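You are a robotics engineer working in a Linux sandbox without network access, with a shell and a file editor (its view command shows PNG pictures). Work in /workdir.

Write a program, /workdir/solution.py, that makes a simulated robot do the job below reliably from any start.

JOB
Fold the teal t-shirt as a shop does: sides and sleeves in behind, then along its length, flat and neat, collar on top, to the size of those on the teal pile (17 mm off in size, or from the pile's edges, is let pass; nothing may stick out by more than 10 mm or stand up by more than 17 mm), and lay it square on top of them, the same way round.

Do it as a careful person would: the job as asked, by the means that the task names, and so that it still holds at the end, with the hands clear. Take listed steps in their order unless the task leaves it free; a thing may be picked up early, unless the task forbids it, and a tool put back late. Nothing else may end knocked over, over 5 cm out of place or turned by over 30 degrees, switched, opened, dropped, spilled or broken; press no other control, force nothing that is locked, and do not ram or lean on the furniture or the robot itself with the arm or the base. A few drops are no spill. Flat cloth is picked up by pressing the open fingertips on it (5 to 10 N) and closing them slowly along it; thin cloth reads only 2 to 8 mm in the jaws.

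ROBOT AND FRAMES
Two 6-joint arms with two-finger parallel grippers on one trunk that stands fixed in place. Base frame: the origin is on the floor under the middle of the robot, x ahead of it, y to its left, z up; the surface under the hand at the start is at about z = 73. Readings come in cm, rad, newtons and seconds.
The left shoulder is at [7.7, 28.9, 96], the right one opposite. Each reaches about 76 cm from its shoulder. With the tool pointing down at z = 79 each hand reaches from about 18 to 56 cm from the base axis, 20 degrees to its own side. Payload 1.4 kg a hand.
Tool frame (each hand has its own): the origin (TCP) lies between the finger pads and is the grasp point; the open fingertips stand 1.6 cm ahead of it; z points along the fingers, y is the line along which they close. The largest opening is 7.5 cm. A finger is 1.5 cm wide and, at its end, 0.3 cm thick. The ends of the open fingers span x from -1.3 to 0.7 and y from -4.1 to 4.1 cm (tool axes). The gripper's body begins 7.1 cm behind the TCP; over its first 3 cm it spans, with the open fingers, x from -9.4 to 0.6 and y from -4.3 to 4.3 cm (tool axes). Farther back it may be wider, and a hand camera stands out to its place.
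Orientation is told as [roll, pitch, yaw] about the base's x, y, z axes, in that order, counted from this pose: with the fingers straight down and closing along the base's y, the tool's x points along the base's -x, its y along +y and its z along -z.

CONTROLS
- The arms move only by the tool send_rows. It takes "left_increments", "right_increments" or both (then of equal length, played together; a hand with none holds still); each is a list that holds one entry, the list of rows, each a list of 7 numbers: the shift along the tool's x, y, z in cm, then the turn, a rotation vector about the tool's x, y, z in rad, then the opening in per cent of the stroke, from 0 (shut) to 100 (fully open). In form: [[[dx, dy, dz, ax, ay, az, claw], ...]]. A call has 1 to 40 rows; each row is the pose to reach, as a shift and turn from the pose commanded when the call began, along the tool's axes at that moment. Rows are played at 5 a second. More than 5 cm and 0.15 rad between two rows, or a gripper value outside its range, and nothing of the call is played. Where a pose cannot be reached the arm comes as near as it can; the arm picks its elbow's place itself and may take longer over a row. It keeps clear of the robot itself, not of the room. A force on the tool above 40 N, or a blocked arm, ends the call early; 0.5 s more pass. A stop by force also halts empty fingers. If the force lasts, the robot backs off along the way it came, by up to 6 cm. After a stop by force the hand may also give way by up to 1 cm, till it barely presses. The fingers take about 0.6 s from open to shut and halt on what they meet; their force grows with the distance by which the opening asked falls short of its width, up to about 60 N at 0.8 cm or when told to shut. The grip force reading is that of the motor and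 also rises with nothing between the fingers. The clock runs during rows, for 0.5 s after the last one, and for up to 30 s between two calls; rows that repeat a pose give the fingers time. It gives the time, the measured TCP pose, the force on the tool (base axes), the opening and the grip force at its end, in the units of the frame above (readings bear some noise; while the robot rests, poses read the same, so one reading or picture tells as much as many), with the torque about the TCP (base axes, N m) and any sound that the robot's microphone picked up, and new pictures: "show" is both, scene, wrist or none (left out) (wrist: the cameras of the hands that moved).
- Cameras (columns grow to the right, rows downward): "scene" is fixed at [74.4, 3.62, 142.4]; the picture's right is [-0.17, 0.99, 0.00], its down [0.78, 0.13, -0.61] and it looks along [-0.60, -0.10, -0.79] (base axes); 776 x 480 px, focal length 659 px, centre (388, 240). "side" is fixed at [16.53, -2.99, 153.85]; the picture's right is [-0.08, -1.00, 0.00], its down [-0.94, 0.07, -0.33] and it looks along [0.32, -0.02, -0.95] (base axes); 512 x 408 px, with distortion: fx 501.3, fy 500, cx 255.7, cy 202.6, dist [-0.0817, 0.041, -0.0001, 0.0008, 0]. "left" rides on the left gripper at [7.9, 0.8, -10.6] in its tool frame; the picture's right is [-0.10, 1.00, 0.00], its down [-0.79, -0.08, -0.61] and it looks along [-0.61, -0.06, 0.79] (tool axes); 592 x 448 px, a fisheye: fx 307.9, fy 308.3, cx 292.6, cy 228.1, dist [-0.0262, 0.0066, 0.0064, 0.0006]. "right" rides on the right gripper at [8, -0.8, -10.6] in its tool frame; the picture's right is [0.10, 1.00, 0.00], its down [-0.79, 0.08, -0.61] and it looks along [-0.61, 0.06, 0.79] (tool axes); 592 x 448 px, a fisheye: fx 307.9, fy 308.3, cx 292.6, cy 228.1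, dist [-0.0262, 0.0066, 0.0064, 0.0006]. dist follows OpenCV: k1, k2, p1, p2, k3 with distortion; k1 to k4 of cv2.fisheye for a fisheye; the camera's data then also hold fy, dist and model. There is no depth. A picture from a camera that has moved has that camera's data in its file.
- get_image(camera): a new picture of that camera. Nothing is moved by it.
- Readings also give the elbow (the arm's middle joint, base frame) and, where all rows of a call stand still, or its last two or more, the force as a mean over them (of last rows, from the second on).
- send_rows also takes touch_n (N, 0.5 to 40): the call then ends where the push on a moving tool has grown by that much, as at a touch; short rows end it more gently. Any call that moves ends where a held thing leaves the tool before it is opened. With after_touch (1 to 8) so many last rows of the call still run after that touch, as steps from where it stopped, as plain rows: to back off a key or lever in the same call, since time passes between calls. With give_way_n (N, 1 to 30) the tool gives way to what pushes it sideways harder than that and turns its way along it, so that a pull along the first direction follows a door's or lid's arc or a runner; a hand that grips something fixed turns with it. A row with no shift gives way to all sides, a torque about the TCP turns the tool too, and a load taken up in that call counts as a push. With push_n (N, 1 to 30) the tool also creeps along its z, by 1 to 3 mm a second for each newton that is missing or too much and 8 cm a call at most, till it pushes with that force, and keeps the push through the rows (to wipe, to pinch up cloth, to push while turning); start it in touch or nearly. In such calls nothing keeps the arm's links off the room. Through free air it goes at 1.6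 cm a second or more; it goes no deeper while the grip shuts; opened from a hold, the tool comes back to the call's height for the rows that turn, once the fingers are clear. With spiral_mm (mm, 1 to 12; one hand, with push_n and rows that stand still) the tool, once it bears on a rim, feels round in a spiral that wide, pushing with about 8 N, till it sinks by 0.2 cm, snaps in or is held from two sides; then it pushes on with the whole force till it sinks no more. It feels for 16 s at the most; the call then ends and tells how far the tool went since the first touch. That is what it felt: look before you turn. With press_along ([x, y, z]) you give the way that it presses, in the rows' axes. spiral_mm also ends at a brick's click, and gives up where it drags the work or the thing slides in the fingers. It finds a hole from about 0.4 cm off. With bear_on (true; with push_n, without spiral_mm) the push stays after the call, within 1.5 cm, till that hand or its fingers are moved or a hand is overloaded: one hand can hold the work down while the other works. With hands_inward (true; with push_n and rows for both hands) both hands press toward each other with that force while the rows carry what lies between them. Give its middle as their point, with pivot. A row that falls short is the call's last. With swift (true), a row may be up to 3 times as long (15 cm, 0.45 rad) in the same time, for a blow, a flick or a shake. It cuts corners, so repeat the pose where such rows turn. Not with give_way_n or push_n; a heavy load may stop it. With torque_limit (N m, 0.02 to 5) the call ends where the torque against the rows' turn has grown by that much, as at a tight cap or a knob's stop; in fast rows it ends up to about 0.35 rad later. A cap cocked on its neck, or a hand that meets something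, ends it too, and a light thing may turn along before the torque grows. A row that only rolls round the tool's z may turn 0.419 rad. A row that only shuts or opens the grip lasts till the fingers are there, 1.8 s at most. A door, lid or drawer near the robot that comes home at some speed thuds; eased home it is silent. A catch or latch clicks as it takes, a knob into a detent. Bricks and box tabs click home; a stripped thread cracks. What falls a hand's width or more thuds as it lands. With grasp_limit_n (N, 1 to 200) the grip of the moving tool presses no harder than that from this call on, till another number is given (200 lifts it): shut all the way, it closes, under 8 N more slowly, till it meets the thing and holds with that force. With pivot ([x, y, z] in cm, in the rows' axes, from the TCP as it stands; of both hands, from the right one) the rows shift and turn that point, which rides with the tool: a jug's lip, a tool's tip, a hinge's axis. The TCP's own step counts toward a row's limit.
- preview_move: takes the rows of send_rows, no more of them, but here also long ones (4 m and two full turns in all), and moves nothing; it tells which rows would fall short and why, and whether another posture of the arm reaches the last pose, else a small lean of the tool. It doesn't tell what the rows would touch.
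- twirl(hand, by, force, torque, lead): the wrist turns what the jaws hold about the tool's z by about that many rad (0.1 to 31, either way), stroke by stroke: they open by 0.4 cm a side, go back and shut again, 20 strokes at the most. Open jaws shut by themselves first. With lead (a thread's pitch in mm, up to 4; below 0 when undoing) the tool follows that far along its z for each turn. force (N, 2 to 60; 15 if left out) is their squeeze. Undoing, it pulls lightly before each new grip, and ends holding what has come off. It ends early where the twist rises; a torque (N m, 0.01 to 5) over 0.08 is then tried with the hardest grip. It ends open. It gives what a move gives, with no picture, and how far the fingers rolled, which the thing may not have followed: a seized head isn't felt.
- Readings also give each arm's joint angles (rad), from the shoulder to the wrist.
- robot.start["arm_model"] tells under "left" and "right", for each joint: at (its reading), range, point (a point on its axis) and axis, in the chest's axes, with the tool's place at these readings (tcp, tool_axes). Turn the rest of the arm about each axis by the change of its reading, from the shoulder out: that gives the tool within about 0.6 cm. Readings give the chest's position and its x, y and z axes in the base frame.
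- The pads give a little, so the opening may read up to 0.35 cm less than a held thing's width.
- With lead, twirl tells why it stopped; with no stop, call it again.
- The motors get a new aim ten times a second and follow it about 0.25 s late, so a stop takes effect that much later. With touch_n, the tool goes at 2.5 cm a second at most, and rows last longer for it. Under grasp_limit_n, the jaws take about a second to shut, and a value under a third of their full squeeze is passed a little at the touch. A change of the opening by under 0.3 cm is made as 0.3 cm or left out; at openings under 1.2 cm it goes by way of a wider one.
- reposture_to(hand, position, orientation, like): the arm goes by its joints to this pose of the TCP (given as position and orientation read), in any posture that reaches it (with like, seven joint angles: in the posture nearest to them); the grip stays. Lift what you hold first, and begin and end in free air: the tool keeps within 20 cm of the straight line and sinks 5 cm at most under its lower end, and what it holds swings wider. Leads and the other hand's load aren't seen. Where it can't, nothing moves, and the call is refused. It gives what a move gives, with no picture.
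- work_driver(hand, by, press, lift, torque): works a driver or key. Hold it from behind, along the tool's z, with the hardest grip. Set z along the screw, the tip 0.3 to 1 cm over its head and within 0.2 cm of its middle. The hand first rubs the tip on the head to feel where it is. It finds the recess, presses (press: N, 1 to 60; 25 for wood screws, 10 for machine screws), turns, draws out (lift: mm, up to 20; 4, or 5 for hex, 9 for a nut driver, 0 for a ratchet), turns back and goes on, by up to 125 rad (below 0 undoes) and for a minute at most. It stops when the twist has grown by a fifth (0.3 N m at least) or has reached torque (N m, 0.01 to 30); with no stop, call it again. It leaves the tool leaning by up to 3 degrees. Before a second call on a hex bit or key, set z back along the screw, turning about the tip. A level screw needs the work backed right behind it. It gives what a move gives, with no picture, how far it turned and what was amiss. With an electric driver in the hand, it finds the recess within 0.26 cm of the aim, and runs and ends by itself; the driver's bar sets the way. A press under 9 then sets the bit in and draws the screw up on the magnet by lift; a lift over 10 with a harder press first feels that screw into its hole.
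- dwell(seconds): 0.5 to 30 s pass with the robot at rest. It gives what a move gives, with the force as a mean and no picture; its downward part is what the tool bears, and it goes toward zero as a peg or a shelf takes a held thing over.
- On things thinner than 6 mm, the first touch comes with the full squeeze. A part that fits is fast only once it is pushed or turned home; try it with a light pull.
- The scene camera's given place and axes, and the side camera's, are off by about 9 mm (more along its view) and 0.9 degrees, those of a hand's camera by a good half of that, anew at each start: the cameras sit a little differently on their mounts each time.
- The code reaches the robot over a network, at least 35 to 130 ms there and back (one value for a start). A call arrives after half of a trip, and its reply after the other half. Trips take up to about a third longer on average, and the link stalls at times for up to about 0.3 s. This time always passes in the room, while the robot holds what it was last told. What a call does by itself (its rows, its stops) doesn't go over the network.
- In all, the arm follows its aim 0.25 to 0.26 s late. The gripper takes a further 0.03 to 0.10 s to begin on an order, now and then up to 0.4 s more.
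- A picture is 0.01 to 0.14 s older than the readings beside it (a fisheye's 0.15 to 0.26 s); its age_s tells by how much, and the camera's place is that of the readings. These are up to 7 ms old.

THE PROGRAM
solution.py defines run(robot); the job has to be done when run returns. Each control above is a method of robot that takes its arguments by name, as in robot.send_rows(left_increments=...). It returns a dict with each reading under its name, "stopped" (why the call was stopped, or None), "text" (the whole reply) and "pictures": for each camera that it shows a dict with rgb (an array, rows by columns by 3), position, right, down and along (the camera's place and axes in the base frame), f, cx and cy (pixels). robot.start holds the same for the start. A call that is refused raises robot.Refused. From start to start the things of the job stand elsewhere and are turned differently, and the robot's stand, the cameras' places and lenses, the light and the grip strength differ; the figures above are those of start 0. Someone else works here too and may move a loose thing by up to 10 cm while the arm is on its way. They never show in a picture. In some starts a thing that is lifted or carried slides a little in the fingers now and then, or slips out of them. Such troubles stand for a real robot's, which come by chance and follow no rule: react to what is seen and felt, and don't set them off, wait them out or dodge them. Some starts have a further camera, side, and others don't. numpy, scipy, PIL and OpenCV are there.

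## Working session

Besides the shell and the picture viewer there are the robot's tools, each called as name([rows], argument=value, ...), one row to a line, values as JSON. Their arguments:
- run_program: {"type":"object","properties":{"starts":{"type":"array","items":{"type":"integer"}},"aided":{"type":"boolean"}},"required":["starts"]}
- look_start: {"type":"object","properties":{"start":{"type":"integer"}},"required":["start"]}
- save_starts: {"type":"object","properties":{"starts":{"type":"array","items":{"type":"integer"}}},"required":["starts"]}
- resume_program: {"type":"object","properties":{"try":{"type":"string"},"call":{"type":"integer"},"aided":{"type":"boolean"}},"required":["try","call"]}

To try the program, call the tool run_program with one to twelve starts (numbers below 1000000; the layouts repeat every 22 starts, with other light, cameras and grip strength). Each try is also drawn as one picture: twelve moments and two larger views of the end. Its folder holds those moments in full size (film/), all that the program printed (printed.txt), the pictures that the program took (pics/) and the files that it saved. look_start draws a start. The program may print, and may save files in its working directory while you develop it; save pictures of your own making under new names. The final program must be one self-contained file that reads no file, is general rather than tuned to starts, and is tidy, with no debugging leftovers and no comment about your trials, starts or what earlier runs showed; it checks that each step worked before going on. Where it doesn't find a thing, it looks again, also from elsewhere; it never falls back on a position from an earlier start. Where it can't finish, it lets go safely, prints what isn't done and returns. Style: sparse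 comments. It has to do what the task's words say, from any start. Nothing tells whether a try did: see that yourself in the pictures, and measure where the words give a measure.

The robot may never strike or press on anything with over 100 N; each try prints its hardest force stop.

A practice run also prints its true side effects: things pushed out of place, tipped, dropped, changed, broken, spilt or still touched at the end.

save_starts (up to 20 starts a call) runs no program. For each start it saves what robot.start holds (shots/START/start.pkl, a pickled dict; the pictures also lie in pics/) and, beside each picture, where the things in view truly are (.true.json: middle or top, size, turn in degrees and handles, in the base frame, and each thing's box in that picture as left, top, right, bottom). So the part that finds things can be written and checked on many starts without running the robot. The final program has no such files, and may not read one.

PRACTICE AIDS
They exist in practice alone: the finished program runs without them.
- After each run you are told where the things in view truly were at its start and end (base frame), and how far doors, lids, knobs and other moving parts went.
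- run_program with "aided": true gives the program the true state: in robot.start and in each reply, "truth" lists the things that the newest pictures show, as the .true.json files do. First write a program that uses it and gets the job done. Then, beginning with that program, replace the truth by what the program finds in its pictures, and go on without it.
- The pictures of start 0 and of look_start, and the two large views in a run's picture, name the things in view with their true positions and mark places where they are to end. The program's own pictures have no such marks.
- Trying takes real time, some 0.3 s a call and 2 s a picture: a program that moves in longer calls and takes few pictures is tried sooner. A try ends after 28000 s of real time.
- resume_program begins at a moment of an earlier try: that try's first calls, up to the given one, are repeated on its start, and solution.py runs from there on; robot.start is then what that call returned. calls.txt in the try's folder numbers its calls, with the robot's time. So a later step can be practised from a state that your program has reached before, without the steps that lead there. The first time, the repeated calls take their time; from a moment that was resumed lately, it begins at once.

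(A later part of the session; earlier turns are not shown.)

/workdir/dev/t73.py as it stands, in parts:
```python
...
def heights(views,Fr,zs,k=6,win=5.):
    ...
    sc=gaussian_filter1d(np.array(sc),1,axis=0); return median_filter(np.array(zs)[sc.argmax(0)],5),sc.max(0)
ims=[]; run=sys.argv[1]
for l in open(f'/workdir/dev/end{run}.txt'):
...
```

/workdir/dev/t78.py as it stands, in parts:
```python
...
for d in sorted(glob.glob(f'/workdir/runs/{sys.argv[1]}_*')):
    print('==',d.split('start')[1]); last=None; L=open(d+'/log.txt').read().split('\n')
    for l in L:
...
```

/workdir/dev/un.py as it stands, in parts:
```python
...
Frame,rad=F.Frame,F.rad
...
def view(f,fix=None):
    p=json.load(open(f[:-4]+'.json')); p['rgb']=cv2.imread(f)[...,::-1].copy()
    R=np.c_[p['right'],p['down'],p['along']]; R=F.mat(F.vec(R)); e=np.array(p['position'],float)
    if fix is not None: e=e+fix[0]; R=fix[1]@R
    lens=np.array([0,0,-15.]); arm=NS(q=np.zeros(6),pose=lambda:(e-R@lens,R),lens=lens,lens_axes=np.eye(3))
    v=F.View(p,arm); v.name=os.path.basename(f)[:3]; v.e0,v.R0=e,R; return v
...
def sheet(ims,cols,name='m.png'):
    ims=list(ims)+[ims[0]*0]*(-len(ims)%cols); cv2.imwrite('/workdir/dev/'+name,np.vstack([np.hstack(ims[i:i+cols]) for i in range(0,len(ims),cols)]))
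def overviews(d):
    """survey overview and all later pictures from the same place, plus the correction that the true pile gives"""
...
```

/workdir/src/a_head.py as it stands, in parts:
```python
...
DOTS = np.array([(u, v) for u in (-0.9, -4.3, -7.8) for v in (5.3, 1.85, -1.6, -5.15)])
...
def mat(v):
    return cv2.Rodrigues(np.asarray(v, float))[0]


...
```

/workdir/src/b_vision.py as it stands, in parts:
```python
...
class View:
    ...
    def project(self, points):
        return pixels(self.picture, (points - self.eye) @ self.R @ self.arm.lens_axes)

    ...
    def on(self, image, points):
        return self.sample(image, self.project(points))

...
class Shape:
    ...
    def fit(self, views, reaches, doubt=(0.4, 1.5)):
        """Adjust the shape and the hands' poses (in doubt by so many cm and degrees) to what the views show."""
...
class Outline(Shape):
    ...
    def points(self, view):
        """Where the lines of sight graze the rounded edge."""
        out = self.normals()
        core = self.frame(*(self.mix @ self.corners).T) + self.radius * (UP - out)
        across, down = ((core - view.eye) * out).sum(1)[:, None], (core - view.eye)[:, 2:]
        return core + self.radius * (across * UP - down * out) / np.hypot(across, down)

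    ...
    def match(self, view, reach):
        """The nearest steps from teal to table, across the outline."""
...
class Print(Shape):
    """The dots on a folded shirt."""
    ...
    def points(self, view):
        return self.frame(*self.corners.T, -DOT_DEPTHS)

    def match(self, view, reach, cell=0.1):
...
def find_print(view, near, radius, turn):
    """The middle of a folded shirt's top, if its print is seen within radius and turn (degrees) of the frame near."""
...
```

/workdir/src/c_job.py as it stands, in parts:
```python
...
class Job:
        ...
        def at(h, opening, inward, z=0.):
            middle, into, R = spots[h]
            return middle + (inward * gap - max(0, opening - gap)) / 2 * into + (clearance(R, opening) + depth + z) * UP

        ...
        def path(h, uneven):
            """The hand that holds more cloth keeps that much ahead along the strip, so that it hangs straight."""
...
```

```bash
cd /workdir; cat > dev/end055.txt <<'E'
3654 34.7 42.3 46.4 42.4 35.9 41.8 -89
8773 39.8 57.1 51.3 53.0 41.5 55.7 -110
303082 39.0 59.0 50.4 59.3 40.6 59.8 -88
311769 47.4 39.5 58.7 42.4 48.5 40.3 -72
240232 44.2 39.5 56.2 36.3 46.2 39.7 -97
241120 42.1 37.1 52.6 32.1 43.7 36.9 -108
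418214 32.9 36.6 44.7 37.3 34.5 35.8 -90
453321 51.1 45.5 62.9 46.6 53.1 46.5 -75
287856 37.4 30.1 48.9 32.5 38.9 30.3 -83
778555 31.4 48.8 41.6 53.5 33.9 49.2 -59
122431 46.1 38.8 57.7 39.1 47.7 38.9 -85
413301 29.3 45.5 42.2 45.6 30.8 45.0 -84
E
cmp solution.py dev/final_055.py && echo same; python3 dev/t73.py 055
```

```text
same
3654 tugs 0 true com [-1.2  0.5] neck [10.5  0.4] | seen neck [10.2  0.6] yaw 1.4 edges(near,right,far,left) [ 0.7 -0.4  0.5  1.2] size [23.8 19.8]
8773 tugs 0 true com [-2.1  0.7] neck [10.1  0.8] | seen neck [10.3  0.7] yaw -2.2 edges(near,right,far,left) [1.1 0.3 0.5 1.2] size [24.7 20.2]
303082 tugs 0 true com [-1.6 -0.7] neck [ 9.8 -0.8] | seen neck [ 9.9 -1. ] yaw -3.6 edges(near,right,far,left) [ 0.9  1.5 -0.  -0.6] size [24.1 19.6]
311769 tugs 0 true com [-1.3 -0.4] neck [10.3 -1.2] | seen neck [10.8 -1.1] yaw -1.7 edges(near,right,far,left) [0.1 1.1 0.9 0.2] size [24.2 20.2]
240232 tugs 0 true com [-2.  -0.4] neck [10.3 -2.2] | seen neck [ 9.5 -2.1] yaw -2.2 edges(near,right,far,left) [ 1.2  1.3  0.1 -0.1] size [24.1 19.8]
241120 tugs 0 true com [-1.6 -0.3] neck [ 9.9 -1.8] | seen neck [10.7 -1. ] yaw -1.1 edges(near,right,far,left) [0.6 1.3 0.9 0.7] size [24.5 20.9]
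418214 tugs 0 true com [-1.6  0.8] neck [10.2  1.5] | seen neck [10.   1.4] yaw 4.4 edges(near,right,far,left) [ 1.4 -0.5  0.6  1.7] size [23.8 19.8]
453321 tugs 0 true com [-2.2 -0.4] neck [ 9.5 -2.4] | seen neck [10.3 -2.4] yaw -6.0 edges(near,right,far,left) [ 2.1  1.8  1.  -0.3] size [24.9 20.2]
287856 tugs 0 true com [-1.5 -0. ] neck [10.2  1. ] | seen neck [10.5  0.2] yaw 0.0 edges(near,right,far,left) [ 0.3 -0.2  0.7 -0.2] size [23.9 18.5]
778555 tugs 2 true com [-2.3  0.9] neck [ 8.8 -0.3] | seen neck [ 8.8 -0.2] yaw -1.0 edges(near,right,far,left) [ 0.8  0.  -0.9  1.1] size [22.8 19.9]
122431 tugs 0 true com [-1.6  0. ] neck [10.  -0.7] | seen neck [ 9.7 -0.7] yaw -5.6 edges(near,right,far,left) [0.8 0.5 0.3 0.4] size [23.8 18.8]
413301 tugs 0 true com [-1.4  0.7] neck [11.4 -0.6] | seen neck [10.3 -0.7] yaw 0.4 edges(near,right,far,left) [ 0.7 -0.2  0.8  1.3] size [24.4 20. ]
```

View /workdir/dev/m.png

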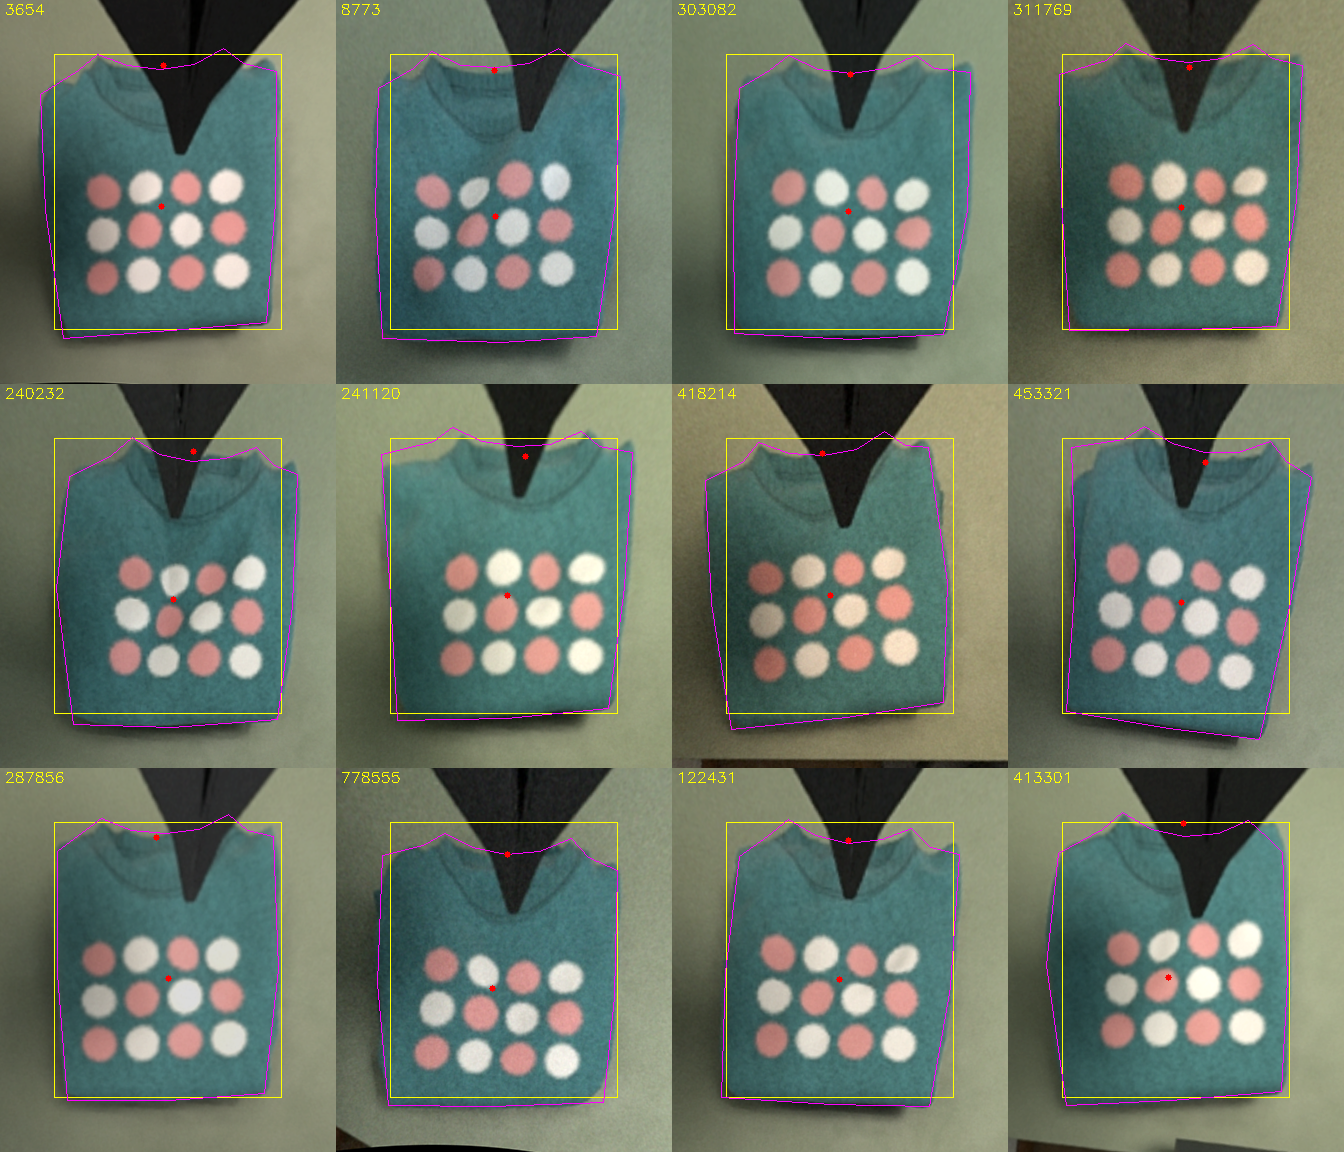

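```bash
cd /workdir; ls runs/055_start453321/film; cat dev/up.py; python3 -c "
from PIL import Image
import glob
for f in sorted(glob.glob('runs/055_start453321/film/*')): print(f, Image.open(f).size)
print(Image.open('runs/055_start453321/film.png').size)"
```

```text
00_0s.png
01_22s.png
02_34s.png
03_54s.png
04_72s.png
05_85s.png
06_102s.png
07_114s.png
08_139s.png
09_167s.png
10_186s.png
11_213s.png
import sys,glob,cv2,numpy as np
# up.py cols width run names...
cols,w=int(sys.argv[1]),int(sys.argv[2]); d=glob.glob(f'/workdir/runs/{sys.argv[3][:3]}_start{sys.argv[3][4:]}')[0]; ims=[]
for n in sys.argv[4].split(','):
    f=glob.glob(f'{d}/pics/{n}*.png') or glob.glob(f'{d}/film/{n[1:]}_*.png'); im=cv2.imread(sorted(f)[0])
    if 'pics' in f[0]: im=im[::-1,::-1].copy()
    im=cv2.resize(im,(w,w*448//592),interpolation=cv2.INTER_CUBIC); cv2.putText(im,n,(4,16),0,0.6,(0,255,255),1); ims.append(im)
ims+=[ims[0]*0]*(-len(ims)%cols); cv2.imwrite('/workdir/dev/m.png',np.vstack([np.hstack(ims[i:i+cols]) for i in range(0,len(ims),cols)]))
runs/055_start453321/film/00_0s.png (640, 400)
runs/055_start453321/film/01_22s.png (640, 400)
runs/055_start453321/film/02_34s.png (640, 400)
runs/055_start453321/film/03_54s.png (640, 400)
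runs/055_start453321/film/04_72s.png (640, 400)
runs/055_start453321/film/05_85s.png (640, 400)
runs/055_start453321/film/06_102s.png (640, 400)
runs/055_start453321/film/07_114s.png (640, 400)
runs/055_start453321/film/08_139s.png (640, 400)
runs/055_start453321/film/09_167s.png (640, 400)
runs/055_start453321/film/10_186s.png (640, 400)
runs/055_start453321/film/11_213s.png (640, 400)
(1280, 1000)
```

View /workdir/runs/055_start453321/film.png

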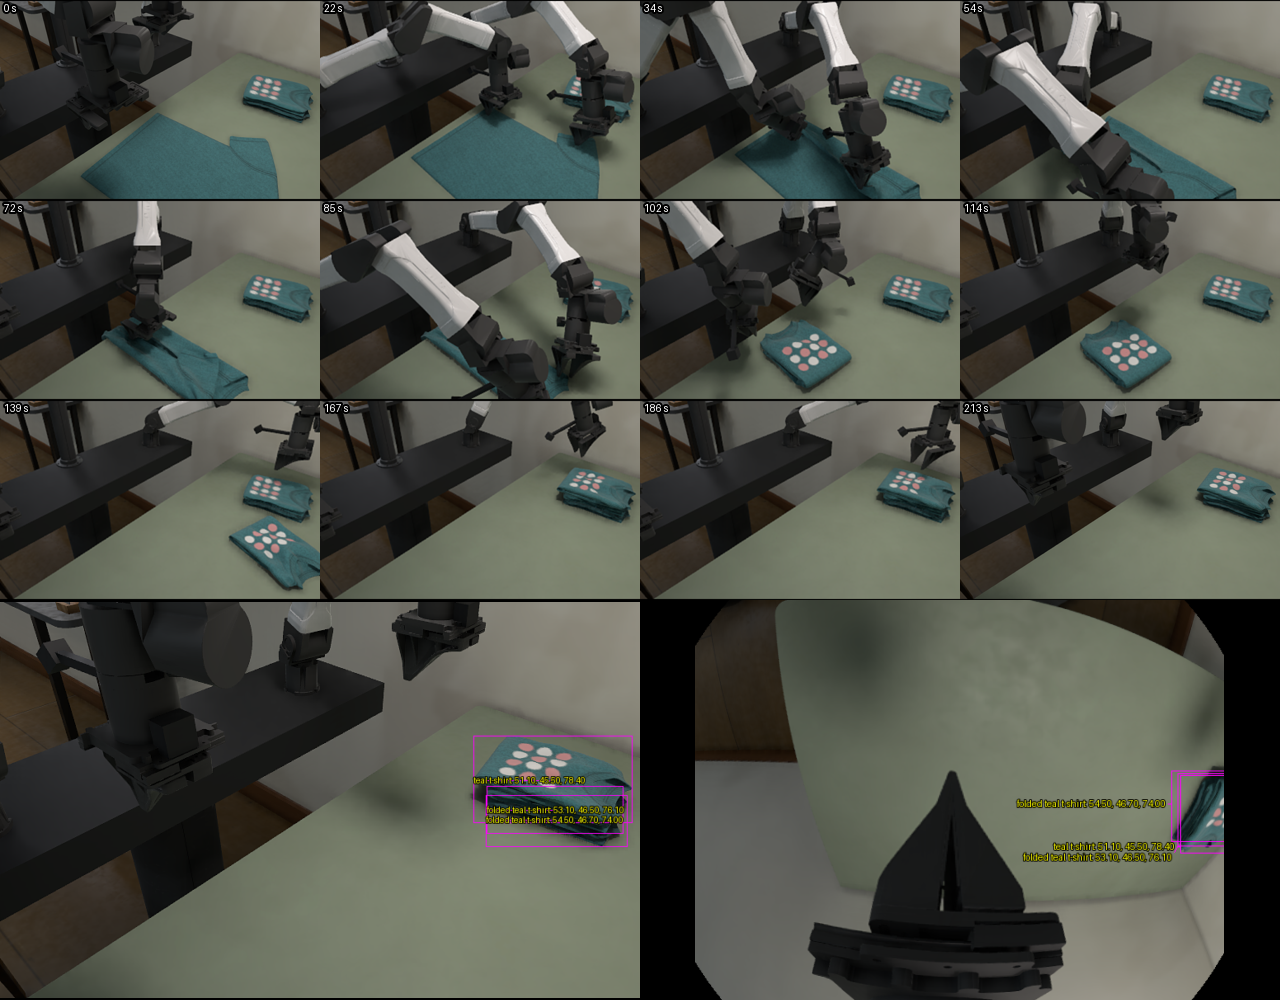

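```bash
cd /workdir; cat > dev/t80.py <<'E'
import sys,glob,cv2,numpy as np
run=sys.argv[1]; ims=[]
for l in open(f'/workdir/dev/end{run}.txt'):
    n=l.split()[0]; im=cv2.imread(glob.glob(f'/workdir/runs/{run}_start{n}/film/11_*.png')[0]); b,g,r=np.moveaxis(im.astype(float)+3,-1,0)
    m=((np.log(g/r)>0.3)&(b>0.85*g)&(g>35)).astype(np.uint8); m=cv2.morphologyEx(m,cv2.MORPH_OPEN,np.ones((3,3)))
    k,lab,st,c=cv2.connectedComponentsWithStats(cv2.dilate(m,np.ones((9,9)))); i=1+st[1:,4].argmax(); x,y=c[i]
    im=cv2.getRectSubPix(im,(220,165),(x,y)); im=cv2.resize(im,(440,330),interpolation=cv2.INTER_CUBIC); im=np.clip(im*(190/np.percentile(im,95)),0,255).astype(np.uint8)
    cv2.putText(im,n,(4,16),0,0.6,(0,255,255),1); ims.append(im)
ims+=[ims[0]*0]*(-len(ims)%3); cv2.imwrite('/workdir/dev/m.png',np.vstack([np.hstack(ims[i:i+3]) for i in range(0,len(ims),3)]))
E
python3 dev/t80.py 055
```

```text
Traceback (most recent call last):
  File "/workdir/dev/t80.py", line 6, in <module>
    k,lab,st,c=cv2.connectedComponentsWithStats(cv2.dilate(m,np.ones((9,9)))); i=1+st[1:,4].argmax(); x,y=c[i]
                                                                                   ~~~~~~~~~~~~~~~^^
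ValueError: attempt to get argmax of an empty sequence
```

View /workdir/dev/m.png

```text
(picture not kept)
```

```bash
cd /workdir; sed -i 's/i=1+st\[1:,4\].argmax(); x,y=c\[i\]/x,y=c[1+st[1:,4].argmax()] if k>1 else (530,160)/; s/np.log(g\/r)>0.3)&(b>0.85\*g)&(g>35)/np.log(g\/r)>0.2)\&(b>0.8*g)\&(g>25)/' dev/t80.py; python3 dev/t80.py 055 && cp dev/m.png dev/ends055.png && echo done
```

```text
done
```

View /workdir/dev/ends055.png

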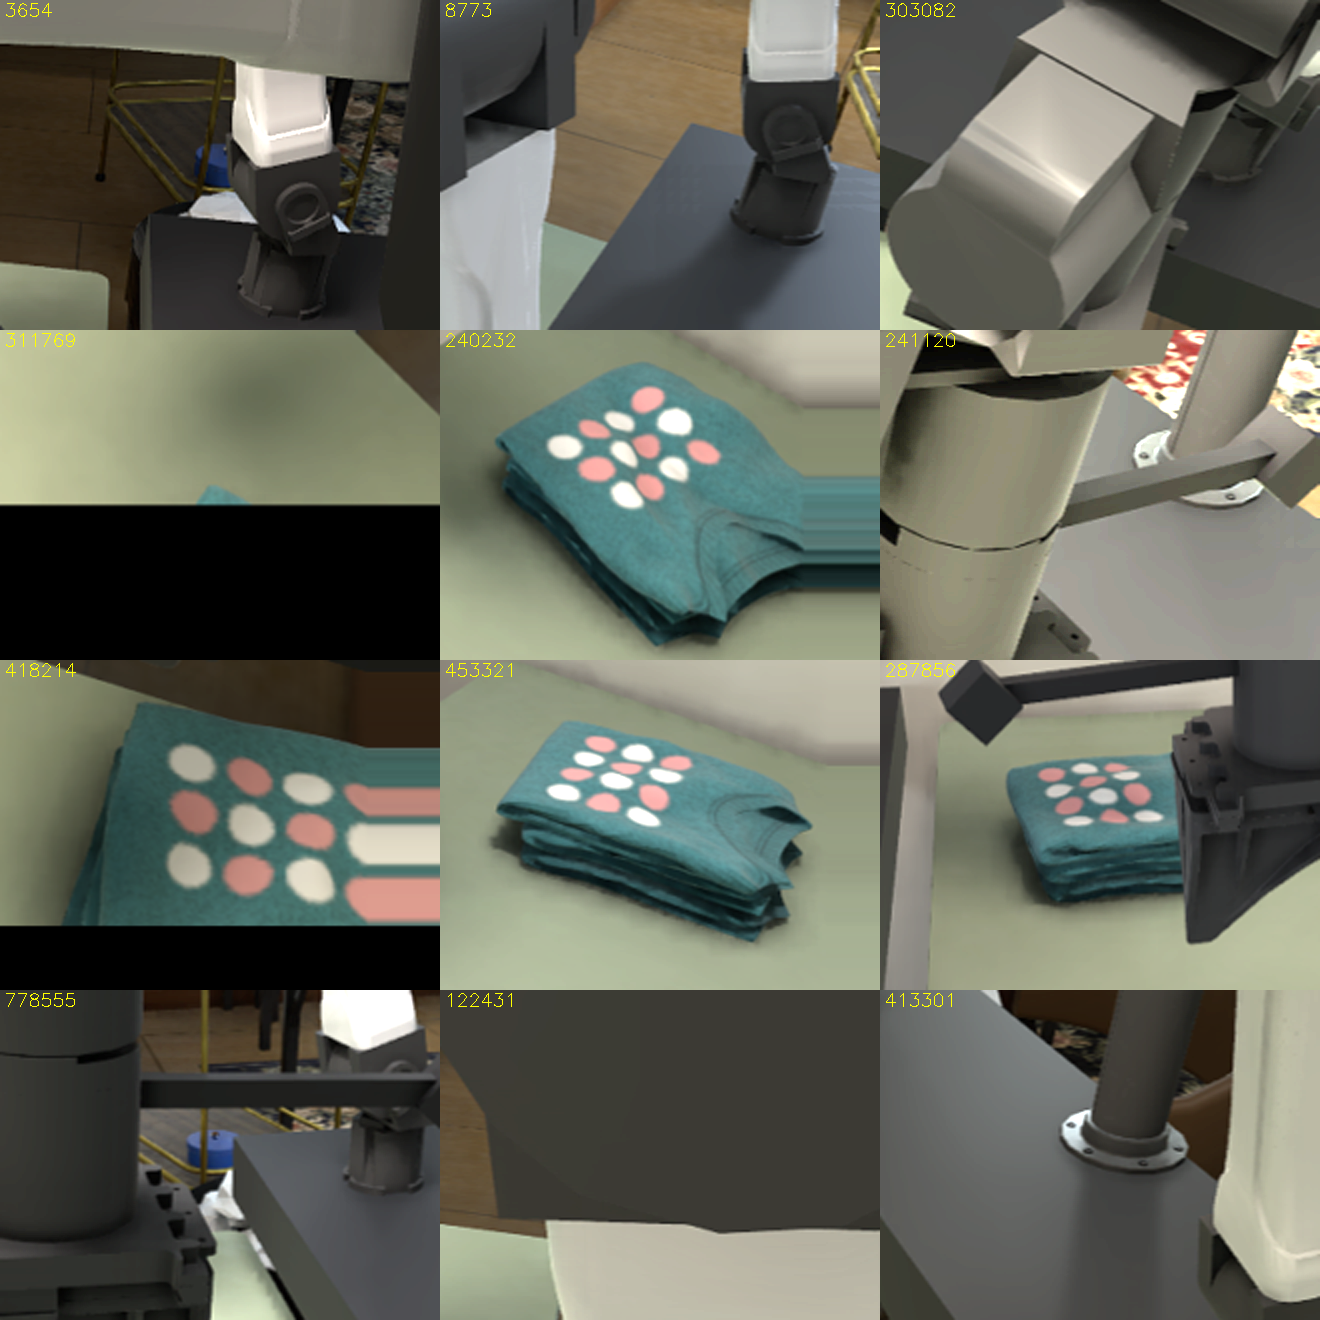

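```bash
cd /workdir; cat > dev/t81.py <<'E'
src=open('/workdir/dev/t73.py').read(); exec(src[:src.index("ims=[]; run=")])
run=sys.argv[1]; ims=[]
for l in open(f'/workdir/dev/end{run}.txt'):
    n,*x=l.split(); x=list(map(float,x)); d=f'/workdir/runs/{run}_start{n}'
    Q,fix,fs,prev=overviews(d); E=Frame((x[4],x[5],77.2),rad(x[6]+90))
    a,b=view(fs[-1],fix),view(prev[-1],fix)
    # bring the second view's turn into line with the first, with the dots taken to lie 2.4 over the pile
    top=F.find_print(a,Q.at(0,0,3),14,45); p=F.Print(top); p.give=np.full(F.DOTS.shape,0.5); p.fit([a],(12,8,4,2),(0.001,0.001))
    for reach in (12,8,4):
        i,seen,_=p.match(b,reach); P=p.points(b)[i[::2]]; seen=seen[::2]; R0=b.R.copy()
        def res(w): b.R=F.mat(w)@R0; b.tip=eye-b.R@b.lens; return (b.project(P)-seen).ravel()
        eye=b.eye.copy(); w=F.least_squares(res,np.zeros(3),loss='soft_l1').x; res(w)
    H,sc=heights([a,b],E,np.arange(-1,6.01,0.15)); k=6
    U,V=np.meshgrid(np.arange(17,-17,-1/k),np.arange(15,-15,-1/k),indexing='ij')
    ok=(np.abs(U)<10)&(np.abs(V)<8.3)&(sc>0.35)
    for v in (a,b): ok&=cv2.erode((v.on(v.teal|v.print,E(U,V,2.))>0.5).astype(np.uint8),np.ones((13,13)))>0
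    med=np.median(H[ok]); print(n,'covered %.2f'%(ok.sum()/(20*16.6*k*k)),'median %.1f'%med,'above median p95 %.1f p99 %.1f'%tuple(np.percentile(H[ok],[95,99])-med))
    im=cv2.applyColorMap(np.clip((H-med+2)/4*255,0,255).astype(np.uint8),cv2.COLORMAP_JET)*ok[...,None]; im=cv2.resize(im.astype(np.uint8),None,fx=1.6,fy=1.6,interpolation=cv2.INTER_NEAREST); cv2.putText(im,n,(4,16),0,0.6,(255,255,255),1); ims.append(im)
sheet(ims,4,'h.png')
E
python3 dev/t81.py 055
```

```text
3654 covered 0.47 median 2.3 above median p95 0.4 p99 0.6
8773 covered 0.70 median 2.3 above median p95 0.6 p99 0.9
303082 covered 0.59 median 2.3 above median p95 0.6 p99 0.9
311769 covered 0.57 median 2.3 above median p95 0.8 p99 1.3
240232 covered 0.61 median 2.3 above median p95 1.5 p99 1.8
241120 covered 0.64 median 2.3 above median p95 0.6 p99 0.8
418214 covered 0.52 median 2.2 above median p95 0.6 p99 0.6
453321 covered 0.58 median 2.5 above median p95 0.6 p99 0.8
287856 covered 0.76 median 2.2 above median p95 0.8 p99 1.1
778555 covered 0.56 median 2.0 above median p95 1.1 p99 1.4
122431 covered 0.58 median 2.3 above median p95 0.6 p99 0.6
413301 covered 0.58 median 2.3 above median p95 0.6 p99 0.6
```

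View /workdir/dev/h.png

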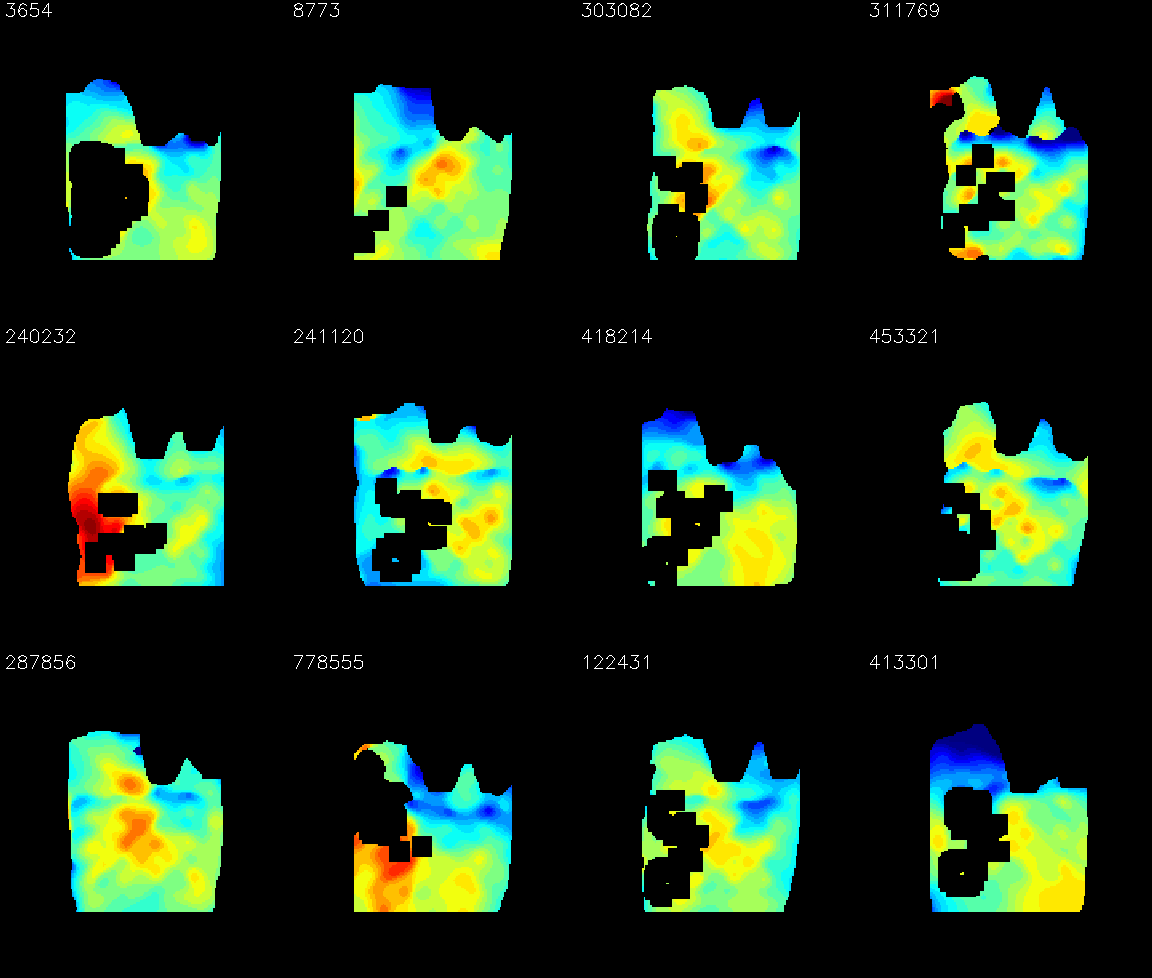

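```bash
cd /workdir; python3 dev/t72.py 055_240232 3 2>&1 | tail -5; cp dev/m.png dev/v240232.png; cat dev/t72.py | head -20; cat runs/055_start453321/calls.txt | tail -32 | cut -c1-120
```

```text
exec(open('/workdir/dev/un.py').read())
ims=[]
for r in sys.argv[1].split(','):
  for d in sorted(glob.glob(f'/workdir/runs/{r[:3]}_start{r[4:] or "*"}')):
    Q,fix,fs,_=overviews(d)
    for f in fs:
        v=view(f,fix); im,g=ortho(v,Q,(-18,18),(-16,16),0.,12); cv2.rectangle(im,g(11.45,9.45),g(-11.45,-9.45),(0,255,255),1); cv2.putText(im,d[-8:]+' '+v.name,(4,14),0,0.5,(0,255,255),1); ims.append(im)
sheet(ims,int(sys.argv[2]))
49 136.2 s send_rows
50 138.5 s send_rows
51 139.9 s send_rows
52 143.0 s send_rows
53 145.2 s send_rows
54 147.7 s send_rows
55 150.6 s send_rows
56 152.5 s send_rows
57 154.3 s send_rows
58 155.8 s send_rows
59 159.8 s send_rows
60 164.0 s send_rows
61 167.0 s send_rows
62 169.8 s send_rows
63 171.6 s send_rows
64 173.2 s send_rows
65 176.4 s send_rows
66 177.6 s send_rows
67 180.8 s send_rows
68 182.7 s send_rows
69 185.9 s send_rows
70 188.1 s send_rows
71 191.3 s send_rows
72 192.6 s send_rows
73 196.0 s send_rows
74 198.2 s send_rows
75 201.4 s send_rows
76 204.0 s send_rows
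77 205.9 s send_rows
78 208.6 s send_rows
79 211.2 s send_rows
80 213.2 s send_rows
```

```bash
cd /workdir; cat > dev/t82.py <<'E'
src=open('/workdir/dev/t73.py').read(); exec(src[:src.index("ims=[]; run=")])
def stereo(Q,fix,fa,fb):
    a,b=view(fa,fix),view(fb,fix)
    top=F.find_print(a,Q.at(0,0,3),14,45); p=F.Print(top); p.give=np.full(F.DOTS.shape,0.5); p.fit([a],(12,8,4,2),(0.001,0.001))
    for reach in (12,8,4):
        i,seen,_=p.match(b,reach); P=p.points(b)[i[::2]]; seen=seen[::2]; R0=b.R.copy(); eye=b.eye.copy()
        def res(w): b.R=F.mat(w)@R0; b.tip=eye-b.R@b.lens; return (b.project(P)-seen).ravel()
        res(F.least_squares(res,np.zeros(3),loss='soft_l1').x)
    H,sc=heights([a,b],Q,np.arange(-1,6.01,0.15)); k=6
    U,V=np.meshgrid(np.arange(17,-17,-1/k),np.arange(15,-15,-1/k),indexing='ij')
    ok=(np.abs(U)<10)&(np.abs(V)<8.3)&(sc>0.35)
    for v in (a,b): ok&=cv2.erode((v.on(v.teal|v.print,Q(U,V,2.))>0.5).astype(np.uint8),np.ones((13,13)))>0
    A=np.c_[np.ones(ok.sum()),V[ok]]; c=np.linalg.lstsq(A,H[ok],rcond=None)[0]
    return 'p99 %.1f  tilt over width %.1f  p99 without tilt %.1f'%(np.percentile(H[ok],99)-np.median(H[ok]),c[1]*17,np.percentile(H[ok]-A@c,99))
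for d in sorted(glob.glob(f'/workdir/runs/{sys.argv[1]}_start*')):
    Q,fix,fs,prev=overviews(d); tops=[]
    if os.path.exists(d+'/log.txt'):
        L=open(d+'/log.txt').read().split('\n'); tops=[L[i+1].split()[-1] for i,l in enumerate(L) if l.startswith('PLACED')]
    for j,(fa,fb) in enumerate(zip(fs[1:],prev[1:])):
        try: s=stereo(Q,fix,fa,fb)
        except Exception as e: s='-'
        print(d.split('start')[1],j,'true top',tops[j] if len(tops)==len(fs)-1 else '?',s,flush=True)
E
(python3 dev/t82.py 054 > dev/s054.txt 2>&1 & python3 dev/t82.py 055 > dev/s055.txt 2>&1; wait); cat dev/s054.txt dev/s055.txt
```

```text
104821 0 true top 3.3 p99 1.7  tilt over width 0.5  p99 without tilt 1.4
104821 1 true top 3.3 p99 2.5  tilt over width 1.1  p99 without tilt 2.0
104821 2 true top 3.3 p99 3.0  tilt over width 1.0  p99 without tilt 2.6
104821 3 true top 3.3 p99 2.7  tilt over width 1.2  p99 without tilt 2.1
104821 4 true top 3.3 p99 1.2  tilt over width 0.7  p99 without tilt 0.9
183771 0 true top 3.5 p99 0.9  tilt over width -1.0  p99 without tilt 1.1
183771 1 true top 3.2 p99 0.9  tilt over width -0.5  p99 without tilt 0.9
183771 2 true top 3.2 p99 0.9  tilt over width -0.5  p99 without tilt 1.0
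183771 3 true top 3.3 p99 1.1  tilt over width -0.6  p99 without tilt 1.1
183771 4 true top 3.3 p99 0.9  tilt over width -0.7  p99 without tilt 1.0
263622 0 true top 3.2 p99 1.2  tilt over width 1.3  p99 without tilt 0.8
263622 1 true top 3.0 p99 0.9  tilt over width 1.0  p99 without tilt 0.8
263622 2 true top 3.0 p99 0.9  tilt over width 1.0  p99 without tilt 0.7
263622 3 true top 3.1 p99 0.9  tilt over width 1.0  p99 without tilt 0.7
263622 4 true top 3.1 p99 0.9  tilt over width 0.6  p99 without tilt 0.8
292 0 true top ? -
292 1 true top ? p99 1.5  tilt over width -1.9  p99 without tilt 0.9
292 2 true top ? p99 1.2  tilt over width -1.4  p99 without tilt 0.9
292 3 true top ? p99 1.2  tilt over width -1.5  p99 without tilt 0.9
292 4 true top ? p99 1.2  tilt over width -1.6  p99 without tilt 0.8
292 5 true top ? p99 1.4  tilt over width -1.7  p99 without tilt 0.9
292 6 true top ? p99 1.4  tilt over width -1.6  p99 without tilt 0.9
319 0 true top 3.6 p99 1.1  tilt over width -0.3  p99 without tilt 1.0
319 1 true top 3.3 p99 1.3  tilt over width 0.8  p99 without tilt 1.0
319 2 true top 3.3 p99 0.9  tilt over width 0.2  p99 without tilt 0.9
319 3 true top 3.3 p99 1.1  tilt over width 0.9  p99 without tilt 1.0
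319 4 true top 3.3 p99 0.9  tilt over width 0.5  p99 without tilt 0.8
361 0 true top 3.2 p99 0.8  tilt over width -1.4  p99 without tilt 0.8
361 1 true top 3.2 p99 0.9  tilt over width -1.0  p99 without tilt 0.9
361 2 true top 3.0 p99 0.6  tilt over width -0.6  p99 without tilt 0.9
361 3 true top 3.0 p99 0.6  tilt over width -0.9  p99 without tilt 0.8
380 0 true top ? p99 0.2  tilt over width 24.2  p99 without tilt 0.3
380 1 true top ? p99 0.9  tilt over width -1.3  p99 without tilt 1.2
380 2 true top ? p99 1.0  tilt over width -0.9  p99 without tilt 1.3
380 3 true top ? p99 1.0  tilt over width -0.9  p99 without tilt 1.2
380 4 true top ? p99 1.0  tilt over width -0.7  p99 without tilt 1.3
380 5 true top ? p99 1.2  tilt over width -1.0  p99 without tilt 1.4
402 0 true top ? p99 0.4  tilt over width 2.1  p99 without tilt 0.3
402 1 true top ? p99 0.9  tilt over width -1.1  p99 without tilt 0.9
402 2 true top ? p99 1.1  tilt over width -0.9  p99 without tilt 1.0
402 3 true top ? p99 0.9  tilt over width -1.2  p99 without tilt 0.9
402 4 true top ? p99 0.9  tilt over width -1.3  p99 without tilt 0.9
402 5 true top ? p99 1.1  tilt over width -1.1  p99 without tilt 1.1
402 6 true top ? p99 1.2  tilt over width -1.2  p99 without tilt 1.1
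407 0 true top 3.3 p99 1.1  tilt over width -0.5  p99 without tilt 1.1
407 1 true top 3.1 p99 1.1  tilt over width -0.1  p99 without tilt 1.0
407 2 true top 3.1 p99 1.1  tilt over width -0.4  p99 without tilt 1.0
407 3 true top 3.1 p99 1.1  tilt over width -0.0  p99 without tilt 1.0
407 4 true top 3.0 p99 0.8  tilt over width -0.1  p99 without tilt 0.8
562605 0 true top 3.3 p99 0.6  tilt over width -0.7  p99 without tilt 0.6
562605 1 true top 3.0 p99 0.6  tilt over width -0.4  p99 without tilt 0.6
562605 2 true top 3.0 p99 0.6  tilt over width -0.6  p99 without tilt 0.5
562605 3 true top 3.0 p99 0.6  tilt over width -0.6  p99 without tilt 0.6
562605 4 true top 3.1 p99 0.6  tilt over width -0.6  p99 without tilt 0.5
642459 0 true top 3.5 p99 1.5  tilt over width -0.9  p99 without tilt 1.2
642459 1 true top 3.2 p99 0.9  tilt over width -0.6  p99 without tilt 0.8
642459 2 true top 3.2 p99 0.9  tilt over width -0.5  p99 without tilt 0.8
642459 3 true top 3.1 p99 0.8  tilt over width -0.3  p99 without tilt 0.9
642459 4 true top 3.1 p99 0.6  tilt over width -0.5  p99 without tilt 0.8
892018 0 true top ? p99 0.1  tilt over width 1.4  p99 without tilt 0.3
892018 1 true top ? p99 1.2  tilt over width -1.2  p99 without tilt 0.8
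892018 2 true top ? p99 1.1  tilt over width -1.1  p99 without tilt 0.8
892018 3 true top ? p99 0.9  tilt over width -1.4  p99 without tilt 0.7
892018 4 true top ? p99 1.1  tilt over width -1.3  p99 without tilt 0.7
892018 5 true top ? p99 0.9  tilt over width -1.2  p99 without tilt 0.8
892018 6 true top ? p99 0.9  tilt over width -1.3  p99 without tilt 0.7
122431 0 true top ? p99 0.6  tilt over width 0.3  p99 without tilt 0.7
122431 1 true top ? p99 0.6  tilt over width 0.7  p99 without tilt 0.7
240232 0 true top ? p99 2.0  tilt over width 2.0  p99 without tilt 1.1
240232 1 true top ? p99 1.8  tilt over width 1.7  p99 without tilt 1.0
241120 0 true top ? p99 0.8  tilt over width -0.7  p99 without tilt 0.9
241120 1 true top ? p99 0.8  tilt over width -0.8  p99 without tilt 0.8
287856 0 true top ? p99 0.6  tilt over width -0.6  p99 without tilt 0.7
287856 1 true top ? p99 1.1  tilt over width -0.0  p99 without tilt 1.0
303082 0 true top ? p99 1.0  tilt over width 0.4  p99 without tilt 0.9
303082 1 true top ? p99 0.9  tilt over width 0.7  p99 without tilt 0.8
311769 0 true top ? p99 0.9  tilt over width 0.8  p99 without tilt 1.0
311769 1 true top ? p99 1.5  tilt over width 1.0  p99 without tilt 1.1
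3654 0 true top ? p99 0.6  tilt over width -0.3  p99 without tilt 0.7
3654 1 true top ? p99 0.6  tilt over width -0.3  p99 without tilt 0.8
413301 0 true top ? p99 0.6  tilt over width -1.6  p99 without tilt 1.4
413301 1 true top ? p99 0.6  tilt over width -1.5  p99 without tilt 1.3
418214 0 true top ? p99 0.6  tilt over width -1.0  p99 without tilt 0.8
418214 1 true top ? p99 0.6  tilt over width -0.9  p99 without tilt 0.8
453321 0 true top ? p99 0.6  tilt over width 0.1  p99 without tilt 0.7
453321 1 true top ? p99 0.8  tilt over width 0.5  p99 without tilt 0.7
778555 0 true top ? p99 0.9  tilt over width 0.4  p99 without tilt 0.9
778555 1 true top ? p99 1.0  tilt over width 1.2  p99 without tilt 1.0
778555 2 true top ? p99 1.2  tilt over width 1.3  p99 without tilt 1.0
778555 3 true top ? p99 1.4  tilt over width 1.3  p99 without tilt 1.0
8773 0 true top ? p99 0.9  tilt over width -0.5  p99 without tilt 0.9
8773 1 true top ? p99 0.9  tilt over width -0.4  p99 without tilt 0.9
```

```bash
cd /workdir; python3 - <<'E'
import cv2,glob,numpy as np
fs=sorted(glob.glob('runs/055_start240232/film/*')); print(fs)
ims=[cv2.resize(cv2.imread(f),(640,400)) for f in fs[6:]]
cv2.imwrite('dev/f240232.png',np.vstack([np.hstack(ims[i:i+2]) for i in (0,2,4)]))
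E
```

```text
['runs/055_start240232/film/00_0s.png', 'runs/055_start240232/film/01_20s.png', 'runs/055_start240232/film/02_34s.png', 'runs/055_start240232/film/03_52s.png', 'runs/055_start240232/film/04_64s.png', 'runs/055_start240232/film/05_81s.png', 'runs/055_start240232/film/06_92s.png', 'runs/055_start240232/film/07_109s.png', 'runs/055_start240232/film/08_126s.png', 'runs/055_start240232/film/09_151s.png', 'runs/055_start240232/film/10_172s.png', 'runs/055_start240232/film/11_198s.png']
```

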